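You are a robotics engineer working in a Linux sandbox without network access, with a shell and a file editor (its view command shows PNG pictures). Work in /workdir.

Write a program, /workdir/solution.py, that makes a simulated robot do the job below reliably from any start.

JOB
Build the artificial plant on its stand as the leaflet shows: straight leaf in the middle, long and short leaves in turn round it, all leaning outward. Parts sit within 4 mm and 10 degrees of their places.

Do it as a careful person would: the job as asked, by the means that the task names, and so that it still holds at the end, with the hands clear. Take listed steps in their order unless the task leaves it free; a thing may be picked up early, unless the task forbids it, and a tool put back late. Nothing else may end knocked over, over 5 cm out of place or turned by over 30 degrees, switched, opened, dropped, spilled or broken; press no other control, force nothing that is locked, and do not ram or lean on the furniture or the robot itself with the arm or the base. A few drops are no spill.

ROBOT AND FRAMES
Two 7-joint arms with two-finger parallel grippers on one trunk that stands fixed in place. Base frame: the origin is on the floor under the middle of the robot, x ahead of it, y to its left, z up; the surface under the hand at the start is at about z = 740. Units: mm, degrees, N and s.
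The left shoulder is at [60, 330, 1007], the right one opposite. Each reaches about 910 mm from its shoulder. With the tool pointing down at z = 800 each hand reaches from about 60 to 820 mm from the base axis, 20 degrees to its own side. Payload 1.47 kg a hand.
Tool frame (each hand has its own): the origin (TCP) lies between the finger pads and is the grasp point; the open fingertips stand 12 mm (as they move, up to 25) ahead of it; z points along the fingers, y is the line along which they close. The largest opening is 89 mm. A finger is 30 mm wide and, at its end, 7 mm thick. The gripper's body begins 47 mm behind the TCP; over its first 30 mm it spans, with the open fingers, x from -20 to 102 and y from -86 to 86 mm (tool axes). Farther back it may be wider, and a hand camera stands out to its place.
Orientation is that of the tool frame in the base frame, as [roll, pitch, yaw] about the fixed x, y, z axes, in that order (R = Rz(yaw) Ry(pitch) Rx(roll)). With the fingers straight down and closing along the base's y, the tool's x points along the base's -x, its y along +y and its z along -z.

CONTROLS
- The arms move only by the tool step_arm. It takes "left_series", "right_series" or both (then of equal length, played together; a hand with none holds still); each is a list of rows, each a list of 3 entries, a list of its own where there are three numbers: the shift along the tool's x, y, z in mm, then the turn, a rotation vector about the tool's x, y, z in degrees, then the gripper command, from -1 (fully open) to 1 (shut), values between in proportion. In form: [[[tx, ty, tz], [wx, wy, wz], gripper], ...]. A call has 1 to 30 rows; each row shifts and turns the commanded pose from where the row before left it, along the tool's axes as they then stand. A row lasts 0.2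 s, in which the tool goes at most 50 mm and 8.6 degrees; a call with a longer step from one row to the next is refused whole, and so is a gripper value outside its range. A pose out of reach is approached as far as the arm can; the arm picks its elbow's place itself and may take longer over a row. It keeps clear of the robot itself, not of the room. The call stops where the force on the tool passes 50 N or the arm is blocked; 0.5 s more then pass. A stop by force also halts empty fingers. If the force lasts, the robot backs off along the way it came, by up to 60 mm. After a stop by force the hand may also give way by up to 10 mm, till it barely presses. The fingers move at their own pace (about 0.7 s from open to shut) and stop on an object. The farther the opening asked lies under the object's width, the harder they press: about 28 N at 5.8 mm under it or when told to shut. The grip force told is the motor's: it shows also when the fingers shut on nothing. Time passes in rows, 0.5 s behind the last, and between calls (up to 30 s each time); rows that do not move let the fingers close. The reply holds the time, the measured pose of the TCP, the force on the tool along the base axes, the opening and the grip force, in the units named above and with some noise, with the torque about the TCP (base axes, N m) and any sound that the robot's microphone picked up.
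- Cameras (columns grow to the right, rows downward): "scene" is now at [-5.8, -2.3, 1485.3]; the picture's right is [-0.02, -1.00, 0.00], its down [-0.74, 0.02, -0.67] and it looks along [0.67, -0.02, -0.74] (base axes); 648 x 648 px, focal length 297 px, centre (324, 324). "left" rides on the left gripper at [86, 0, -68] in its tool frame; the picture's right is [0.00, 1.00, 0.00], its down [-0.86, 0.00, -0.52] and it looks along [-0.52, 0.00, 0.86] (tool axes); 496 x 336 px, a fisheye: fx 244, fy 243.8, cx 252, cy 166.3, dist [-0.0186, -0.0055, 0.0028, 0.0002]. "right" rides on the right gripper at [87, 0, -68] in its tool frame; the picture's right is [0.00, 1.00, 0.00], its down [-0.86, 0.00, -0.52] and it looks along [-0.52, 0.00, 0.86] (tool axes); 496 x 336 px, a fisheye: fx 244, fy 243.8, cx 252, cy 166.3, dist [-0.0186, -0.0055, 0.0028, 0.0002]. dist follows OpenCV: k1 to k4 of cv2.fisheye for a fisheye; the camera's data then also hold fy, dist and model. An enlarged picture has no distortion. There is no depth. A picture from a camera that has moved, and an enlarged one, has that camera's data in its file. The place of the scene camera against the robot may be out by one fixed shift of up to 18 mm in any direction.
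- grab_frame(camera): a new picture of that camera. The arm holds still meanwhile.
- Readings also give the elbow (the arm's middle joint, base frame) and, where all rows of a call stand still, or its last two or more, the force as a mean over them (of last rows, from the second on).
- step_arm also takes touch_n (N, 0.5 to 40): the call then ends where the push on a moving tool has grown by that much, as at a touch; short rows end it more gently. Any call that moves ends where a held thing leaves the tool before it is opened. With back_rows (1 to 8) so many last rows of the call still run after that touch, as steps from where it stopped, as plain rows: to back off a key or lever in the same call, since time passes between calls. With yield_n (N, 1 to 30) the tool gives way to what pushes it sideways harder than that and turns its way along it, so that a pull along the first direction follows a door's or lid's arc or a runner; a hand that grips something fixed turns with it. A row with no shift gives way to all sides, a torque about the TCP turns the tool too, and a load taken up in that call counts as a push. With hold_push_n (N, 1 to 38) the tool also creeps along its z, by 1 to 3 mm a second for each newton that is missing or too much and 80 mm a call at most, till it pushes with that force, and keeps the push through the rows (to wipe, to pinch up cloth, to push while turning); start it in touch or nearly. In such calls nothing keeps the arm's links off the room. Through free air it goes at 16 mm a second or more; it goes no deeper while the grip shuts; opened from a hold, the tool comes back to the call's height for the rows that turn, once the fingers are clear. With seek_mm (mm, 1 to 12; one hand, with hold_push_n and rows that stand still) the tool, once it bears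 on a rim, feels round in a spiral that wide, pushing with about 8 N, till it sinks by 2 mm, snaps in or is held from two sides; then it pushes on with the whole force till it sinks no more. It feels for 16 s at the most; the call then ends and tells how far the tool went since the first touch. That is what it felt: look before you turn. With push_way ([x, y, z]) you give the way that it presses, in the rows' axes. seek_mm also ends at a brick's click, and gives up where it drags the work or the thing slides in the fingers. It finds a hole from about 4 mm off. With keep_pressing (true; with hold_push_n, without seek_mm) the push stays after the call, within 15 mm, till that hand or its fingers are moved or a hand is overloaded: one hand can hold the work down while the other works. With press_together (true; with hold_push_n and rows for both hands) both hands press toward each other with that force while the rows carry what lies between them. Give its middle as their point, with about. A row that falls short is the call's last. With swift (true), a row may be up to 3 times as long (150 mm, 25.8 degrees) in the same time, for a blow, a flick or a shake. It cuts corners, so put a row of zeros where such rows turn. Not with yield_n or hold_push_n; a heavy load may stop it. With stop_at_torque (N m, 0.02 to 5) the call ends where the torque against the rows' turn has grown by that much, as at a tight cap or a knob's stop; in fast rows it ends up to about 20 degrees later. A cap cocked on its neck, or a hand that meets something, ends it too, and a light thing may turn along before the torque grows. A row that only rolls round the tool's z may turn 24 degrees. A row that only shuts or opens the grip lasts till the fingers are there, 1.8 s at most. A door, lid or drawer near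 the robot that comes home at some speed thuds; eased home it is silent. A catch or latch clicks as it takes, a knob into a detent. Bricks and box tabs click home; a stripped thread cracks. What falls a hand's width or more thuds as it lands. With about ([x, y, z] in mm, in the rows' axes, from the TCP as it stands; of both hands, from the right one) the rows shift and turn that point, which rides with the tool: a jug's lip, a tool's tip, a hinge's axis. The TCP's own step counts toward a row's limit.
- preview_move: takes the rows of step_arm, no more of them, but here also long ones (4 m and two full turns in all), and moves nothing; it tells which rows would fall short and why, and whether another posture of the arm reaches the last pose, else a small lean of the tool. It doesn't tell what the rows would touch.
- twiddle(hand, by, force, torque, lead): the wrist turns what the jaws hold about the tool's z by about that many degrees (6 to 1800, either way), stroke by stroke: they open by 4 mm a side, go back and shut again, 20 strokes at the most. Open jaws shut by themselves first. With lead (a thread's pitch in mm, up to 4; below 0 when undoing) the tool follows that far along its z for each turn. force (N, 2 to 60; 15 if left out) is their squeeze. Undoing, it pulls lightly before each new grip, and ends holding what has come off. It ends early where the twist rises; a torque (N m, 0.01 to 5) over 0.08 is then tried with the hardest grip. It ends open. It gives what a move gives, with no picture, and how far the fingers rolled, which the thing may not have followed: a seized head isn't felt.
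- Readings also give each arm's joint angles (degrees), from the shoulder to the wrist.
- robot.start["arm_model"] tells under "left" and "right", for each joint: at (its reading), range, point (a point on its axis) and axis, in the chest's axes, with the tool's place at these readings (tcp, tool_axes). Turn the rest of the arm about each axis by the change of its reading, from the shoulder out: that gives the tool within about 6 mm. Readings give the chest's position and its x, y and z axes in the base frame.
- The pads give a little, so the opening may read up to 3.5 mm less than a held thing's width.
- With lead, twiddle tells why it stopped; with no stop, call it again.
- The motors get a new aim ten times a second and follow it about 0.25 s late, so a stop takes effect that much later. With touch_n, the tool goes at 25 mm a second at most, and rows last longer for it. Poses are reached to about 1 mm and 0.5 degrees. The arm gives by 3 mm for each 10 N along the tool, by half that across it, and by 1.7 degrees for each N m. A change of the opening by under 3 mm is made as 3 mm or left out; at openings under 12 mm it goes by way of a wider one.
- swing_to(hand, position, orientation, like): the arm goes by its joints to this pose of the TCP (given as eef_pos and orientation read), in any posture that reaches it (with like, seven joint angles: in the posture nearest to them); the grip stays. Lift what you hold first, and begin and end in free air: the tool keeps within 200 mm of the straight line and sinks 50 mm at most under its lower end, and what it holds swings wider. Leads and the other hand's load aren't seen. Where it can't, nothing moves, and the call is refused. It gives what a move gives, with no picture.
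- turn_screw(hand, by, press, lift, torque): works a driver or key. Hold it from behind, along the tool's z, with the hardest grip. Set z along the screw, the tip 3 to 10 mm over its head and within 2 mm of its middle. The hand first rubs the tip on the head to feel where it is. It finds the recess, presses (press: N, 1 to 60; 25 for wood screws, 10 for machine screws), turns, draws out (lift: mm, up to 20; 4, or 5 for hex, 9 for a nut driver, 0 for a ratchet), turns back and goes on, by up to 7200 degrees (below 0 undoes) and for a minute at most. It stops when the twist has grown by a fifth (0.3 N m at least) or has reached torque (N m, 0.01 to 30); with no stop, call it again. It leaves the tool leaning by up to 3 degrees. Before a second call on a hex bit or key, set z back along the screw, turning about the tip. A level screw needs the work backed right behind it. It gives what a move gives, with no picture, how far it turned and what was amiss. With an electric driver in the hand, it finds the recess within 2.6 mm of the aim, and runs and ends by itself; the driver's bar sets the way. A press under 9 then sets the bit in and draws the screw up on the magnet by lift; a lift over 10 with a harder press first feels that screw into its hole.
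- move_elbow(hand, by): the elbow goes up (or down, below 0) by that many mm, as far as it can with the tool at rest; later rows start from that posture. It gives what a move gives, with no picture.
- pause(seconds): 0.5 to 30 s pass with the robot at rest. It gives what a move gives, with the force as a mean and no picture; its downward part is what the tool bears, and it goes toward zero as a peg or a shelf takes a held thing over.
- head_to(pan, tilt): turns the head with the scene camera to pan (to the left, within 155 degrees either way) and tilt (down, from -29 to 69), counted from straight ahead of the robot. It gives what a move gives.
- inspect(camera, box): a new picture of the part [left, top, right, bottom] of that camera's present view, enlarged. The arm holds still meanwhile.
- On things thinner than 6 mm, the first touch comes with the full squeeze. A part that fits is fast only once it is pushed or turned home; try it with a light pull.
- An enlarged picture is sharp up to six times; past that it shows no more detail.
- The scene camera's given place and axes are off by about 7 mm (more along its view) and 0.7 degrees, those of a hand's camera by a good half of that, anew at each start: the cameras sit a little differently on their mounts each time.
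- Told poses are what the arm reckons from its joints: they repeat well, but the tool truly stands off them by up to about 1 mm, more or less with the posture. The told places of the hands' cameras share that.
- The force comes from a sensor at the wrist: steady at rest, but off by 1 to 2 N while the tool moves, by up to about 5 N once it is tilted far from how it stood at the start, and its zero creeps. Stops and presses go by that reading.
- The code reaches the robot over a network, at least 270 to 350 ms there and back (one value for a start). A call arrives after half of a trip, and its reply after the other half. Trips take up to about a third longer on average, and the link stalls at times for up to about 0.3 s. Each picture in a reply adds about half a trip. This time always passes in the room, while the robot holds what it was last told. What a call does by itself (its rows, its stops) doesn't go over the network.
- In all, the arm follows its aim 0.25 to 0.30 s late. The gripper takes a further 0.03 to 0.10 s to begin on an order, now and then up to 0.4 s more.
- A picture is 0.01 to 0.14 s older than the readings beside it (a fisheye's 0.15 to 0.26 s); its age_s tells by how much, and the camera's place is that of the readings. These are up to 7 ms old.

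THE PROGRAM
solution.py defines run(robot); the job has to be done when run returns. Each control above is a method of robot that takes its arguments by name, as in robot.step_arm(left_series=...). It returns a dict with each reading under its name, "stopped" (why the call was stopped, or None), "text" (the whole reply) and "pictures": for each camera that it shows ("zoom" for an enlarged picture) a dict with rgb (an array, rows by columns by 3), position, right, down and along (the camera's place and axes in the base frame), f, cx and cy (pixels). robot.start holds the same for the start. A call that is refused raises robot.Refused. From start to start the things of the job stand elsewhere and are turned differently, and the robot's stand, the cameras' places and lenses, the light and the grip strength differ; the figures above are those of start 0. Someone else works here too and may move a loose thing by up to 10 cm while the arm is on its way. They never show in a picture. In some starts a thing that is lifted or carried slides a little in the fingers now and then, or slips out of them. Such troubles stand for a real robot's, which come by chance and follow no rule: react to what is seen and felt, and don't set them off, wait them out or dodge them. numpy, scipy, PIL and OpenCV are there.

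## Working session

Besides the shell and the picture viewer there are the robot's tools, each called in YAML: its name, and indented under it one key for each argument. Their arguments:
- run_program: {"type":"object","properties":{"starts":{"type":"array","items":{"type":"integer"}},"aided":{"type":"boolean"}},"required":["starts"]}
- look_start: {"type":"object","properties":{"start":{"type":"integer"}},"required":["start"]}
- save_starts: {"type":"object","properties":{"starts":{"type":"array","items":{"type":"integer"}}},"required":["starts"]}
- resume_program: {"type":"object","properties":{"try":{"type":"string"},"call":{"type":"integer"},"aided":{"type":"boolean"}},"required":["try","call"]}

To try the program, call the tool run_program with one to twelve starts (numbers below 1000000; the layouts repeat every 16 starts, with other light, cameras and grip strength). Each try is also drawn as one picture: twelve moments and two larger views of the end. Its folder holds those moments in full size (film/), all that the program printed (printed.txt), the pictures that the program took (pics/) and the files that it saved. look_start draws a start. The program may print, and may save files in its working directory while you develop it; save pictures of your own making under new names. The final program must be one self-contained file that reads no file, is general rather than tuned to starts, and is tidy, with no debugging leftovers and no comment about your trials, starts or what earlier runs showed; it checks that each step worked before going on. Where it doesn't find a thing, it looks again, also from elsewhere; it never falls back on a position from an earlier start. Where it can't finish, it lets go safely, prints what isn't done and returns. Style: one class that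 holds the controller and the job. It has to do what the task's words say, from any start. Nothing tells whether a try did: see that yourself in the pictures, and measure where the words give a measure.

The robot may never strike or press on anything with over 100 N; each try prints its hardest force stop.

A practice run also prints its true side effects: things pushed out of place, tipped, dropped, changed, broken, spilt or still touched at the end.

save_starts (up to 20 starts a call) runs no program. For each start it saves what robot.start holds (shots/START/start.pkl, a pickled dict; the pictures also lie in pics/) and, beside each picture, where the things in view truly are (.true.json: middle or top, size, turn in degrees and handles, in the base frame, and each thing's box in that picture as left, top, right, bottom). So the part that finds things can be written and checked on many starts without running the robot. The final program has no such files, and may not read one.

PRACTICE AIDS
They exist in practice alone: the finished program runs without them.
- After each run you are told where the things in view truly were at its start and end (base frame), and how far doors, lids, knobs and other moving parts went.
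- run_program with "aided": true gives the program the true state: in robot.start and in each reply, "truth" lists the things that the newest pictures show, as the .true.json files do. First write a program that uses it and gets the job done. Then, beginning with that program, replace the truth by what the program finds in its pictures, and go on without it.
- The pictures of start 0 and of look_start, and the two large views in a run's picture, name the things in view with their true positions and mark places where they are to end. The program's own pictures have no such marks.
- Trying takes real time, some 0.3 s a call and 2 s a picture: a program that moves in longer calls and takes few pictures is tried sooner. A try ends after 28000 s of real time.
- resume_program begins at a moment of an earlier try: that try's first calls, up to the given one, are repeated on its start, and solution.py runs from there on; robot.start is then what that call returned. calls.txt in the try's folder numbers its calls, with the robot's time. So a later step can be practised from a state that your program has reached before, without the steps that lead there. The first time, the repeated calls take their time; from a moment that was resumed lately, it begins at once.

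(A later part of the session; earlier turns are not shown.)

```bash
cd /workdir; sed -n 346,700p dev/p4_job.py; cat dev/tail.py
```

```text
        rim, starts = (self.cloud(name)[::3] - centre) @ PLANE, starts - centre @ PLANE
        passed = 1e3 * np.outer(on_blade, thing.shape.cloud[::3, 2] > 20)
        shift, turn = 0 * starts, 1 + 0 * starts
        for step in range(1, 81):
            finger = (starts + 2 * step * ways - shift) / turn
            arm = rim[(abs(rim - finger[:, None]) + passed).argmin(1)]
            normal = (arm - finger) / abs(arm - finger)
            force = gyration ** 2 * ways / turn + arm * (ways / turn * arm.conj()).real
            force = normal * np.exp(1j * np.clip(np.angle(force / normal), -cone, cone))
            spin = (force * arm.conj()).imag / gyration ** 2
            amount = np.maximum(9 - abs(arm - finger), 0) / np.maximum(((force + 1j * spin * arm) / normal).real, 0.5)
            shift, turn = shift + amount * force * turn, turn * np.exp(1j * amount * spin)
            if step % 5 == 0:
                poses = np.tile(np.eye(4), (len(starts), 1, 1))
                poses[:, :3, :3] = Rotation.from_rotvec(np.outer(np.angle(turn), Z)).as_matrix()
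                poses[:, :3, 3] = centre + level(shift)
                yield poses @ shifted(thing.T, -centre)

    def strokes(self, name, skip):
        """Strokes of a fingertip, from beside a leaf or from its blade against its collar, that make it easier to grip.

        Each is given as start, shift and the leaf's pose after it, the best first, judged by two ways of sliding.
        """
        thing, count = self.things[name], 1500
        rim, spot = self.cloud(name)[::3] @ PLANE, apply(thing.T, midrib(thing.kind, 0.2)[:3, 3])
        around = self.random.choice(rim, count) + 40 * np.exp(7j * self.random.random(count))
        nearest = rim[abs(rim - around[:, None]).argmin(1)]
        on_blade = np.arange(count) < count // 10
        normals = np.where(on_blade, -thing.T[:3, 2] @ PLANE, nearest - around)
        ways = normals / abs(normals) * np.exp(1j * self.random.uniform(-0.9, 0.9, count))
        starts = np.where(on_blade, spot @ PLANE, nearest - ways * self.random.uniform(10, 35, count))
        obstacles = {key: cKDTree(self.cloud(key)) for key in self.things if key not in skip}
        gaps = {key: tree.query(self.cloud(name)[::15])[0].min() for key, tree in obstacles.items()}
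        costs = np.outer(np.arange(1, 17) / 10, np.ones(count))
        for gyration, cone in ((35, 0.4), (65, 0.6)):
            outcomes, harm = list(self.sliding(name, starts, ways, on_blade, gyration, cone)), np.zeros(count)
            for poses, cost in zip(outcomes, costs):
                points = carried(poses, as_balls(thing.shape.cloud[::15], 0))[..., :3]
                for key in (key for key in gaps if gaps[key] < 190):
                    meets = obstacles[key].query(points, distance_upper_bound=15)[0].min(1) < min(gaps[key] - 3, 12)
                    harm[meets] = np.maximum(harm[meets], 3 if self.things[key].kind in BLADES else np.inf)
                harm[ndimage.map_coordinates(self.inset, ((points - CELLS[0, 0])[..., :2] / CELL).T, order=0).min(0) < 15] = np.inf
                cost += (harm + self.awkwardness(poses, obstacles)) / 2
        starts, best = np.where(on_blade[:, None], spot, level(starts) + TABLE * Z), costs.argmin(0)
        return [(starts[k], level(10 * (best[k] + 1) * ways[k]), outcomes[best[k]][k])
                for k in np.argsort(costs.min(0))[:np.isfinite(costs[0]).sum()]]

    def choose_stroke(self, name):
        """The best stroke on a leaf that the nearer hand can make, with the leaves that have to be taken out of its way."""
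        thing, hand, count = self.things[name], nearer_hand(self.middle(name)[0]), 60
        self.ungripped.append(thing.T)
        movable = [key for key, other in self.things.items()
                   if other.kind in BLADES and self.middle(key)[0][2] < TABLE + 35 and self.choose_grasp(key)]
        corners = grid([-15, 15], [-7, 7], [fingertip(0)])
        gap = self.room(hand, [name, *movable], self.body(OTHER[hand], self.rest[OTHER[hand]]), table=False)
        for start, shift, outcome in self.strokes(name, [name, *movable])[:900]:
            ray = (start - self.arms[hand].points[0]) * [1, 1, 0]
            tilts = np.clip((np.linalg.norm(ray) - 680) / 4 + self.random.uniform(-12, 25, count), 0, 62) * DEG
            tools = np.array([facing(start, np.tan(tilt) * unit(unit(ray) + self.random.normal(size=3) * [0.2, 0.2, 0]) - Z,
                                     self.random.normal(size=3)) for tilt in tilts])
            tips = corners @ tools[:, :3, :3].swapaxes(1, 2)
            lowest = tips[..., 2].min(1)
            weights = np.exp((lowest[:, None] - tips[..., 2]) / 3)[..., None]
            tools[:, :3, 3] -= (tips * weights).sum(1) / weights.sum(1) * [1, 1, 0] + np.outer(lowest, Z)
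            tracks = np.stack([shifted(tools, by) for by in (45 * Z, 0 * Z, *np.linspace(shift / 16, shift, 16))], 1)
            balls = carried(tracks, gripper(0))
            own = self.cloud(name)[(thing.shape.cloud[:, 2] < 20) | (start[2] == TABLE)]
            clear = (cKDTree(own).query(balls[:, 1, :, :3])[0] - balls[:, 1, :, 3]).min(1) > 1
            clear &= underside(balls[:, 1]) > TABLE - 0.5
            if clear.any():
                clear[clear] = gap(balls[clear]).min(1) > 2
            if clear.any():
                postures, strain = self.plan(hand, tracks[clear][:, [0, 1, -1]])
                strain[np.min([gap(self.arm_balls(hand, postures[:, k])) for k in (1, 2)], 0) < 5] = np.inf
                k = np.argmin(strain + tilts[clear])
                if np.isfinite(strain[k]):
                    sliding = carried(between(thing.T, outcome, np.linspace(0, 1, 12)), as_balls(thing.shape.cloud[::15], 15))
                    swept = np.vstack([*sliding, *balls[clear][k]])
                    blockers = [key for key in movable if (cdist(self.cloud(key), swept[:, :3]) - swept[:, 3]).min() < 10]
                    return SimpleNamespace(hand=hand, posture=postures[k, 0], tool=tools[clear][k], shift=shift,
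                                           outcome=outcome, blockers=blockers)
        raise Trouble(f"the {name} cannot be gripped or pushed where it lies")

    def push(self, name, stroke):
        """Slides a leaf that cannot be gripped where it lies toward a place where it can."""
        hand, tool = stroke.hand, stroke.tool
        self.log("push", name, tool[:3, 3], stroke.shift, tool[:3, 2], (stroke.outcome - self.things[name].T)[:3, 3], np.degrees(stroke.posture))
        self.park(OTHER[hand])
        self.jaws(hand, 0)
        self.require(self.travel(hand, stroke.posture, shifted(tool, 45 * Z)), f"the way to the {name} is blocked")
        self.move(hand, shifted(tool, 15 * Z), 10)
        self.move(hand, shifted(tool, -8 * Z), 1.2, touch_n=3)
        self.move(hand, shifted(self.aim[hand], stroke.shift), 2, touch_n=10, hold_push_n=3.5, push_way=(-tool[2, :3]).tolist())
        self.things[name].T = stroke.outcome
        self.move(hand, shifted(self.tool(hand), 45 * Z), 12)
        self.jaws(hand, 40)

    # The steps of the job

    def place_stand(self, name):
        stand = self.things[name]
        goal = self.bring(name, self.seats(name), 30)
        self.lower(name, goal)
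        self.let_go(stand.hand)
        stand.T = goal

    def stack(self, name):
        """Sets the pot on the stand, or the weight or the disc in the pot."""
        thing, (base, _, height) = self.things[name], SEATS[name]
        hand, seat = thing.hand, self.things[base].T
        goal = self.bring(name, self.seats(name), height, TARGETS)
        middle = (self.middle(name)[0] + self.middle(base)[0]) / 2
        views = self.look_round(middle, 135, [name, base], OBLIQUE, hand=OTHER[hand])
        if views and not (self.refit(base, views, FLAT / 5 * [1, 1, 0, 0, 0, 0]) and close(self.things[base].T, seat, 5, 5)):
            self.undo(base)
            raise Trouble(f"the {base} has moved")
        goal = shifted(goal, (self.things[base].T - seat)[:3, 3])
        self.refit(name, views + [self.peek(hand, *self.middle(name), [name])], FREE / 2)
        self.require(self.lower(name, goal) < 15, f"the {name} does not go down to its place")
        self.let_go(hand)
        thing.T = goal

    def meeting(self, name):
        """Postures in which the hand at a leaf's collar and the other one can meet, and the other's grasp on the blade."""
        thing, count = self.things[name], 600
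        giver, taker, grasps = thing.hand, OTHER[thing.hand], blade_grasps(thing.kind)
        tools = (self.seats(thing.kind)[:, None] @ grasps).reshape(-1, 4, 4)
        ahead = self.plan(taker, np.stack([tools, shifted(tools, 60 * Z), tools @ pose(-55 * Z)], 1))[1].reshape(-1, len(grasps)).min(0)
        ahead[self.hands_gap(thing.kind, inverse(thing.hold)[None])[0] < 14] = np.inf
        which = self.random.integers(len(grasps), size=count)
        places = self.random.uniform([400, -200, 880], [680, 200, 1080], (count, 3))
        ways = self.random.uniform([-0.3, 0.3, -1], [1, 1, 0], (count, 3)) * [1, SIDE[giver], 1]
        takes = np.array([facing(place, way, self.random.normal(size=3)) for place, way in zip(places, ways)])
        gives = takes @ np.linalg.inv(thing.hold @ grasps)[which]
        taking, cost = self.plan(taker, np.stack([takes, takes @ pose(-70 * Z)], 1))
        giving, more = self.plan(giver, np.stack([gives, gives @ pose(-70 * Z)], 1))
        cost += more + ahead[which] + (places[:, 2] - 880) / 200
        for hand, postures in ((taker, taking), (giver, giving)):
            gap = self.room(hand, other=MAST)
            gaps = np.minimum(self.posture_gap(hand, postures[:, 0], gap), self.posture_gap(hand, postures[:, 1], gap))
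            cost += np.where(gaps > 25, 2 * np.exp(-abs(gaps) / 40), np.inf)
        for k in np.argsort(cost)[:min(np.isfinite(cost).sum(), 30)]:
            pairs = [(giver, giving[k, 0]), (taker, taking[k, 0])]
            if all(self.room(hand, other=self.body(*other))(self.arm_balls(hand, posture[None]))[0] > 25
                   for (hand, posture), other in zip(pairs, pairs[::-1])):
                self.log("meeting", cost[k], places[k], takes[k, :3, 2], gives[k, :3, 2], np.degrees(giving[k, 0]), np.degrees(taking[k, 0]))
                return giving[k, 0], taking[k, 1], grasps[which[k]]
        raise Trouble(f"the {name} cannot be handed over from this grip")

    def hand_over(self, name):
        """Passes a leaf from the hand at its collar to the other one, which takes its blade from the tip."""
        thing = self.things[name]
        giver, taker = thing.hand, OTHER[thing.hand]
        self.jaws(taker, 26)
        for _ in range(3):
            giving, taking, grasp = self.meeting(name)
            self.require(self.travel(giver, giving) and self.holds(giver), f"the {name} was not brought to the other hand")
            self.require(self.travel(taker, taking), "the other hand could not come to it")
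            planned = thing.T @ grasp
            views = [self.peek(hand, *self.middle(name), [name]) for hand in SIDE]
            self.require(self.refit(name, views), f"the {name} has shifted in the hand")
            if close(planned, thing.T @ grasp, 20, 12):
                break
            self.park(taker)
        else:
            raise Trouble(f"the {name} does not stay still in the hand")
        self.move(taker, thing.T @ grasp @ pose(-70 * Z))
        self.require(self.move(taker, thing.T @ grasp, 5, touch_n=4), "the other hand met something")
        self.require(0.8 < self.jaws(taker, 0) < 8, f"the other hand missed the {name}")
        thing.hand, thing.hold = taker, inverse(grasp)
        self.let_go(giver, 70)
        self.require(self.holds(taker), f"the {name} slipped out")

    def sight(self, name, slot):
        """Measures a held leaf over its slot with both cameras, each set right by what it sees of the disc."""
        thing, disc = self.things[name], self.things["disc"]
        point = apply(disc.T @ slot, 15 * Z)
        views = [self.peek(hand, point, 62, ["disc"]) for hand in (thing.hand, OTHER[thing.hand])]
        fits = [self.fit(disc.shape.mouths, disc.T, [view], [3, 2, 1, 0.5, 0.5], np.array([2, 2, 0, 0, 0, 0.005])) for view in views]
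        self.log("disc", [(round(m, 2), (T - disc.T)[:3, 3], (yaw_of(T) - yaw_of(disc.T)) / DEG) for T, m in fits])
        self.require(max(match for _, match in fits) > 0.15, "the disc has moved")
        if all(match > 0.15 for _, match in fits):
            disc.T = fits[0][0]
            views[1].camera = shifted(views[1].camera, (disc.T - fits[1][0])[:3, 3])
        self.require(self.refit(name, views, PINCHED), f"the {name} has shifted in the hand")
        self.put(name, self.fit(thing.shape.foot, thing.T, views, [1, 0.5, 0.5], np.array([0.5, 0.5, 0.5, 0, 0, 0]))[0])

    def peg_error(self, name, goal):
        """How far the end of a leaf's peg stands beside where it would be at the goal."""
        return np.hypot(*apply(inverse(goal) @ self.things[name].T, -PEG * Z)[:2])

    def align(self, name, goal):
        """Nudges a held leaf till its peg is at the goal; the arm's aim is too coarse for one move to do that."""
        thing = self.things[name]
        for count in range(10):
            tilt = pose(-PEG * Z, self.random.uniform(-1, 1, 3) * [1, 1, 0.3] * min(count / 4, 0.8) * DEG) @ pose(PEG * Z)
            self.move(thing.hand, goal @ tilt @ inverse(thing.hold), 10)
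            self.require(self.holds(thing.hand), f"the {name} slipped out")
            if self.peg_error(name, goal) < 0.25 + 0.03 * count:
                break

    def insert(self, name):
        """Stands a leaf that is held by its blade in a free slot, or in the socket."""
        thing, disc = self.things[name], self.things["disc"]
        hand, helper = thing.hand, OTHER[thing.hand]
        self.park(helper)
        slot = inverse(disc.T) @ self.bring(name, self.seats(thing.kind), ENTRY[thing.kind], TARGETS)
        self.move(hand, disc.T @ slot @ pose((PEG + 16) * Z) @ inverse(thing.hold), 15)
        out = (disc.T @ slot)[:3, 1]
        self.require(self.look(helper, apply(disc.T @ slot, 15 * Z), 62, [name, "disc"], [out - 0.9 * Z, -out - 0.9 * Z], 220),
                     "the other camera cannot see the slot")
        self.sight(name, slot)
        offsets = [0 * Z] + [size * heading(k * 90 * DEG + turn) for size, turn in ((0.7, 0), (1.2, 45 * DEG)) for k in (1, 3, 0, 2)]
        for _ in range(16):
            hover = slot @ pose(offsets[0] + (PEG + 4) * Z)
            self.align(name, disc.T @ hover)
            self.sight(name, slot)
            self.log("error", 10 * (apply(inverse(disc.T @ slot) @ thing.T, -PEG * Z)), turn_of(inverse(disc.T @ slot) @ thing.T) / DEG)
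            if self.peg_error(name, disc.T @ hover) < 0.6 and close(thing.T, disc.T @ hover, 3, 2):
                self.move(hand, shifted(self.aim[hand], -(PEG + 7) * disc.T[:3, 2]), 1.0, touch_n=4)
                height = apply(inverse(disc.T @ slot), thing.T[:3, 3])[2]
                self.log("inserted", height)
                if height < PEG - 8:
                    break
                self.move(hand, shifted(self.aim[hand], 5 * Z), 2)
                offsets.append(offsets.pop(0))
        else:
            raise Trouble(f"the {name} does not go into its slot")
        self.let_go(hand, 70, 24)
        thing.T = disc.T @ slot

    def hindrance(self, name):
        """A loose part that has to be moved first: a leaf that lies on the thing, or anything on the stand's place."""
        cloud = self.cloud(name)
        for other, thing in self.things.items():
            if other != name and thing.kind in STEPS and not thing.done:
                points = self.cloud(other)
                if name == "stand" and np.hypot(*(points - self.site)[:, :2].T).min() < SITE_RADIUS:
                    return other
                rise = (points[:, None, 2] - cloud[:, 2])[cdist(points[:, :2], cloud[:, :2]) < 4]
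                if thing.kind in BLADES and len(rise) and np.median(rise) > 0 and cdist(points, cloud).min() < 12:
                    return other
        return None

    def easiest(self, kind):
        """The part of this kind that is the easiest to get into its place."""
        costs = {}
        for name in self.named(kind):
            if not self.things[name].done:
                grasp = self.choose_grasp(name)
                costs[name] = 0 if self.seated(name) else (grasp.cost if grasp else 30) + 10 * bool(self.hindrance(name))
        self.require(costs, f"no {kind} {'leaf ' * (kind in BLADES)}was found")
        return min(costs, key=costs.get)

    def advance(self, kind):
        """Puts a part of this kind in its place, or does one thing that has to be done before that."""
        if kind == "stand":
            self.site = self.choose_site()
        wanted = self.easiest(kind)
        name = wanted if self.seated(wanted) else self.hindrance(wanted) or wanted
        self.examine(name)
        if self.things[name].done:
            return
        grasp = self.choose_grasp(name)
        if not grasp:
            self.require(self.things[name].kind in BLADES, f"the {name} cannot be gripped where it is")
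            stroke = self.choose_stroke(name)
            if not stroke.blockers:
                self.push(name, stroke)
                return
            name = stroke.blockers[0]
            self.examine(name)
            grasp = self.choose_grasp(name)
            self.require(grasp, f"the {name} cannot be gripped where it is")
        self.take(name, grasp)
        poor_grip = grasp.spot == "edges" or grasp.spot == "collar" and (
            not 12.5 < self.state[grasp.hand + "_grip_width"] < 24 or self.hands_gap(kind, grasp.pose[None]).max() < 18)
        if name != wanted or poor_grip:
            self.set_aside(name)
            return
        if grasp.spot == "collar":
            self.hand_over(name)
        (self.insert if kind in BLADES else self.stack if kind in SEATS else self.place_stand)(name)
        self.examine(name)

    def review(self):
        """Looks at the finished plant once more, and takes back the leaves that no longer sit right."""
        views = self.look_at_plant()
        for name in [name for kind in BLADES for name in self.named(kind)]:
            thing = self.things[name]
            thing.done = False
            thing.done = self.refit(name, views, STANDING, thing.T) and self.seated(name)
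            if not thing.done:
                self.examine(name)

    def free_hands(self):
        """Lays down what is held, draws the empty hands back and takes both arms out of the way."""
        held = {thing.hand: name for name, thing in self.things.items() if thing.hand and self.holds(thing.hand)}
        for hand in SIDE:
            if hand not in held:
                self.let_go(hand, 50 * (self.tool(hand)[2, 3] < 1100))
                self.park(hand)
        for hand, name in held.items():
            thing = self.things[name]
            in_plant = self.over_plant(name) and thing.T[2, 3] < TABLE + 260
            self.move(hand, shifted(self.tool(hand), (ENTRY.get(thing.kind, 70) if in_plant else 30) * Z), 12)
            try:
                self.set_aside(name)
            except Trouble:
                if self.holds(hand):
                    self.move(hand, shifted(self.tool(hand), (TABLE - self.cloud(name)[:, 2].min()) * Z), 3, touch_n=4)
                self.let_go(hand)
            self.park(hand)

    def build(self, surveyed=False):
        fewest, troubled = len(STEPS), False
        while self.remaining() and self.attempts < 20:
            try:
                for count in range(0 if surveyed else 2):
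                    self.survey(70 * (count > 0 or troubled))
                    if "leaflet" in self.things and not self.missing():
                        break
                surveyed = True
                self.advance(self.remaining()[0])
                if not self.remaining():
                    self.review()
            except (Trouble, self.robot.Refused) as trouble:
                print(f"Looking again: {trouble}.")
                surveyed, troubled = False, True
                self.free_hands()
            self.attempts = 0 if len(self.remaining()) < fewest else self.attempts + 1
            fewest = min(fewest, len(self.remaining()))
        for hand in SIDE:
            self.park(hand)
        print(f"Not done: {', '.join(self.remaining())}." if self.remaining() else "The plant is built.")


import pickle, time, traceback
np.set_printoptions(suppress=True, precision=1, linewidth=200)
MAXBAD = 25
LOG = open("log.txt", "w")
def fmt(a):
    if isinstance(a, (float, np.floating)): return "%.2f" % a
    if isinstance(a, (list, tuple)): return "[" + " ".join(map(fmt, a)) + "]"
    return str(a)
class Spy:
    def __init__(s, robot): s.r = robot; s.start = robot.start; s.Refused = robot.Refused; s.n = 0; s.shots = []; s.P = None; s.truth = None
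    chaos = None
    def spoil(s, k):
        h = "left" if "left_series" in k else "right"; rows = k[h + "_series"]
        held = [n for n, t in s.P.things.items() if t.hand == h]
        if not held or s.P.opening[h]: s.count[h] = None; return
        if s.count.get(h) is None:
            kind = s.P.things[held[0]].kind; key = (kind, s.P.remaining().count(kind))
            s.count[h] = int(s.rng.integers(3, 40)) if key not in s.hit and s.rng.random() < s.chaos.get(kind, s.chaos["leaf"]) else 9999
            if s.count[h] < 99: s.hit.add(key)
        s.count[h] -= len(rows)
        if s.count[h] < 0 and "touch_n" not in k:
            at = max(len(rows) + s.count[h], 0); w = s.P.state[h + "_grip_width"] + 22
            rows = [list(r) for r in rows[:at + 2]] + [[[0, 0, 0], [0, 0, 0], 1]] * 3
            k[h + "_series"] = [[a, b, g if i < at else 1 - 2 * w / OPEN] for i, (a, b, g) in enumerate(rows)][:30]
            s.count[h] = 9999; return h
    def start_chaos(s, **p):
        s.chaos = p; s.count = {}; s.hit = set(); s.rng = np.random.default_rng(int(s.start["pictures"]["scene"]["rgb"].sum()))
    def __getattr__(s, name):
        def call(**k):
            cut = name == "step_arm" and s.chaos and s.spoil(k)
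            try:
                r = getattr(s.r, name)(**k)
                if cut:
                    s.n += 1; r = s.r.step_arm(**{cut + "_series": [[[0, 0, 0], [0, 0, 0], 1]]}); r["stopped"] = "CHAOS the held thing left the tool"
            except s.r.Refused as x:
                print("  ! refused", name, x, file=LOG, flush=True); raise
            s.n += 1
            if r.get("truth"): s.truth = r["truth"]
            if name == "inspect":
                z = dict(r["pictures"]["zoom"], cam=k["camera"], call=s.n, state={a: b for a, b in s.P.state.items() if a[:4] in ("left", "righ")}, truth=r.get("truth"),
                         things={n: (t.kind, t.T.copy(), t.hand, t.done) for n, t in s.P.things.items()}, mount=dict(s.P.mount))
                z["rgb"] = cv2.imencode(".png", z["rgb"])[1]; s.shots.append(z)
                print("  #%d shot %d %s" % (s.n, len(s.shots) - 1, k["camera"]), file=LOG)
            elif name in ("step_arm", "swing_to"):
                h = k.get("hand") or ("left" if "left_series" in k else "right")
                print("  #%d %s %s" % (s.n, name[:4], h[0]), len(k.get(h + "_series", [])), "T" if "touch_n" in k else "", np.array(r[h + "_eef_pos"]), np.round(r[h + "_joint angles"]).astype(int),
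                      "w", r[h + "_grip_width"], "F", np.array(r[h + "_contact_force"]), r["stopped"] or "", file=LOG, flush=True)
            return r
        return call
class Dev(Planter):
    def log(self, *a): print(*map(fmt, a), file=LOG, flush=True)
    def follow(self, hand, poses, stride=35.0, **o):
        ok = super().follow(hand, poses, stride, **o); d, a = apart(self.tool(hand), poses[-1])
        print("     off %.2f %.2f" % (d, a / DEG), "" if ok else "SHORT", file=LOG); return ok
    caution = 0.0; attempts = 0; ungripped = []
    def free_hands(self):
        import sys
        self.log("TROUBLE", sys.exc_info()[1], "@", self.robot.n); self.bad = getattr(self, "bad", 0) + 1
        super().free_hands()
        if self.bad > MAXBAD: raise SystemError("too many troubles")
KEEP = "things batches mount inset site floor white caution opening aim rest arms random".split()
def traced(name):
    def call(self, *a, **k):
        pickle.dump({k_: getattr(self, k_) for k_ in KEEP if hasattr(self, k_)} | {"n": self.robot.n}, open("ck%d.pkl" % self.robot.n, "wb"))
        self.log("==", name, [x for x in a if isinstance(x, (str, int))], "@", self.robot.n)
        return getattr(Planter, name)(self, *a, **k)
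    return call
for _n in "survey advance stack hand_over insert set_aside push review".split():
    if hasattr(Planter, _n): setattr(Dev, _n, traced(_n))
def run(robot):
    spy = Spy(robot)
    if CK:
        import base64, zlib
        d = pickle.loads(zlib.decompress(base64.b64decode(CK))); spy.n = d.pop("n")
        P = spy.P = Dev.__new__(Dev); P.robot = spy; P.state = dict(robot.start); P.__dict__.update(d)
        for t in P.things.values(): t.shape = SHAPES.get(t.kind, t.shape)
    else:
        P = spy.P = Dev(spy)
    t0 = time.time()
    try:
        MODE(P)
    except Exception:
        traceback.print_exc(file=LOG); print(traceback.format_exc()[-100:])
    P.log("real", time.time() - t0, "cpu", time.process_time(), "sim", P.state["time"], "calls", spy.n)
    pickle.dump(dict(shots=spy.shots, white=P.white, start={k: v for k, v in robot.start.items()}, things={n: (t.kind, t.T, t.hand, t.done) for n, t in P.things.items()}), open("shots.pkl", "wb"))
```

```bash
cd /workdir; cat dev/ed.py; for f in dev/p*.py; do awk -v f=$f 'length>120 && !/self\.log\(/ {print f":"NR": "length}' $f; done | tr '\n' ' '; python -c "import pyflakes" ; python -c "import pylint"; cat dev/sum; cat dev/lg
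```

```text
def sub(f,a,b,n=1):
    f='/workdir/dev/'+f; s=open(f).read(); assert s.count(a)>=1,(f,a); open(f,'w').write(s.replace(a,b) if n==0 else s.replace(a,b,n))
def put(f,name,text):
    """replace method or function `name` by text"""
    import re
    f='/workdir/dev/'+f; s=open(f).read()
    m=re.search(r'^( *)(@staticmethod\n *)?def %s\('%name,s,re.M); assert m,name
    ind=m.group(1); e=re.compile(r'\n\n+(?= {0,%d}\S)'%len(ind)).search(s,m.end())
    end=e.start() if e else len(s.rstrip('\n'))
    if text.strip(): s=s[:m.start()]+text.strip('\n')+s[end:]
    else: s=s[:m.start()].rstrip('\n')+s[end:]
    open(f,'w').write(s)
def after(f,name,text):
    import re
    g='/workdir/dev/'+f; s=open(g).read()
    m=re.search(r'^( *)(@staticmethod\n *)?def %s\('%name,s,re.M); assert m,name
    ind=m.group(1); e=re.compile(r'\n\n+(?= {0,%d}\S)'%len(ind)).search(s,m.end())
    end=e.start() if e else len(s.rstrip('\n'))
    open(g,'w').write(s[:end]+('\n\n' if ind else '\n\n\n')+text.strip('\n')+s[end:])
dev/p1_shapes.py:4: 125 dev/p1_shapes.py:21: 124 dev/p1_shapes.py:41: 122 dev/p1_shapes.py:75: 138 dev/p1_shapes.py:100: 141 dev/p1_shapes.py:128: 126 dev/p1_shapes.py:137: 122 dev/p1_shapes.py:160: 136 dev/p1_shapes.py:195: 123 dev/p1_shapes.py:210: 124 dev/p1_shapes.py:215: 123 dev/p1_shapes.py:217: 121 dev/p1_shapes.py:222: 137 dev/p1_shapes.py:230: 138 dev/p2_arm.py:15: 135 dev/p2_arm.py:49: 122 dev/p2_arm.py:54: 126 dev/p2_arm.py:94: 128 dev/p2_arm.py:121: 132 dev/p2_arm.py:148: 128 dev/p2_arm.py:170: 121 dev/p2_arm.py:192: 128 dev/p2_arm.py:238: 130 dev/p3_eye.py:23: 138 dev/p3_eye.py:27: 124 dev/p3_eye.py:30: 130 dev/p3_eye.py:37: 127 dev/p3_eye.py:44: 126 dev/p3_eye.py:79: 125 dev/p3_eye.py:116: 122 dev/p3_eye.py:151: 121 dev/p3_eye.py:152: 125 dev/p3_eye.py:166: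 122 dev/p3_eye.py:190: 124 dev/p3_eye.py:196: 121 dev/p3_eye.py:206: 132 dev/p3_eye.py:215: 121 dev/p3_eye.py:260: 132 dev/p3_eye.py:277: 128 dev/p3_eye.py:284: 122 dev/p3_eye.py:298: 122 dev/p3_eye.py:312: 125 dev/p3_eye.py:332: 122 dev/p4_job.py:3: 123 dev/p4_job.py:14: 125 dev/p4_job.py:170: 131 dev/p4_job.py:185: 129 dev/p4_job.py:196: 121 dev/p4_job.py:238: 121 dev/p4_job.py:287: 126 dev/p4_job.py:315: 136 dev/p4_job.py:387: 131 dev/p4_job.py:394: 124 dev/p4_job.py:404: 124 dev/p4_job.py:422: 126 dev/p4_job.py:424: 122 dev/p4_job.py:438: 128 dev/p4_job.py:459: 125 dev/p4_job.py:469: 123 dev/p4_job.py:473: 136 dev/p4_job.py:502: 123 dev/p4_job.py:524: 133 dev/p4_job.py:541: 122 dev/p4_job.py:555: 127 dev/p4_job.py:558: 133 dev/p4_job.py:596: 121 #!/bin/bash
# sum run [from] [to]: one-line summary
/workdir/dev/seg $1 ${2:-0} ${3:-99999} | grep "^==\|TROUBLE\|^grasp\|^inserted\|^real" | grep -v "== advance\|== stack\|== hand_over" | sed -e 's/^\(grasp [a-z]* leaf [0-9] [lr]\)[a-z]* \([0-9.]*\).*/\1 \2/' -e 's/^\(grasp [a-z]* [lr]\)[a-z]* \([0-9.]*\).*/\1 \2/' -e 's/== //' -e 's/ leaf//' | awk '{printf "%s | ", $0} END {print ""}'
#!/bin/bash
# lg run [grep-pattern]: compact log
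f=$(ls -d /workdir/runs/$1 /workdir/runs/$1* 2>/dev/null | head -1)/log.txt
if [ "$2" = all ]; then sed -e ':a;N;$!ba;s/\n     off/ off/g' $f | sed 's/  */ /g'; else grep -v '^  #\|^     off' $f | sed 's/  */ /g'; fiTraceback (most recent call last):
  File "<string>", line 1, in <module>
    import pyflakes
ModuleNotFoundError: No module named 'pyflakes'
Traceback (most recent call last):
  File "<string>", line 1, in <module>
    import pylint
ModuleNotFoundError: No module named 'pylint'
```

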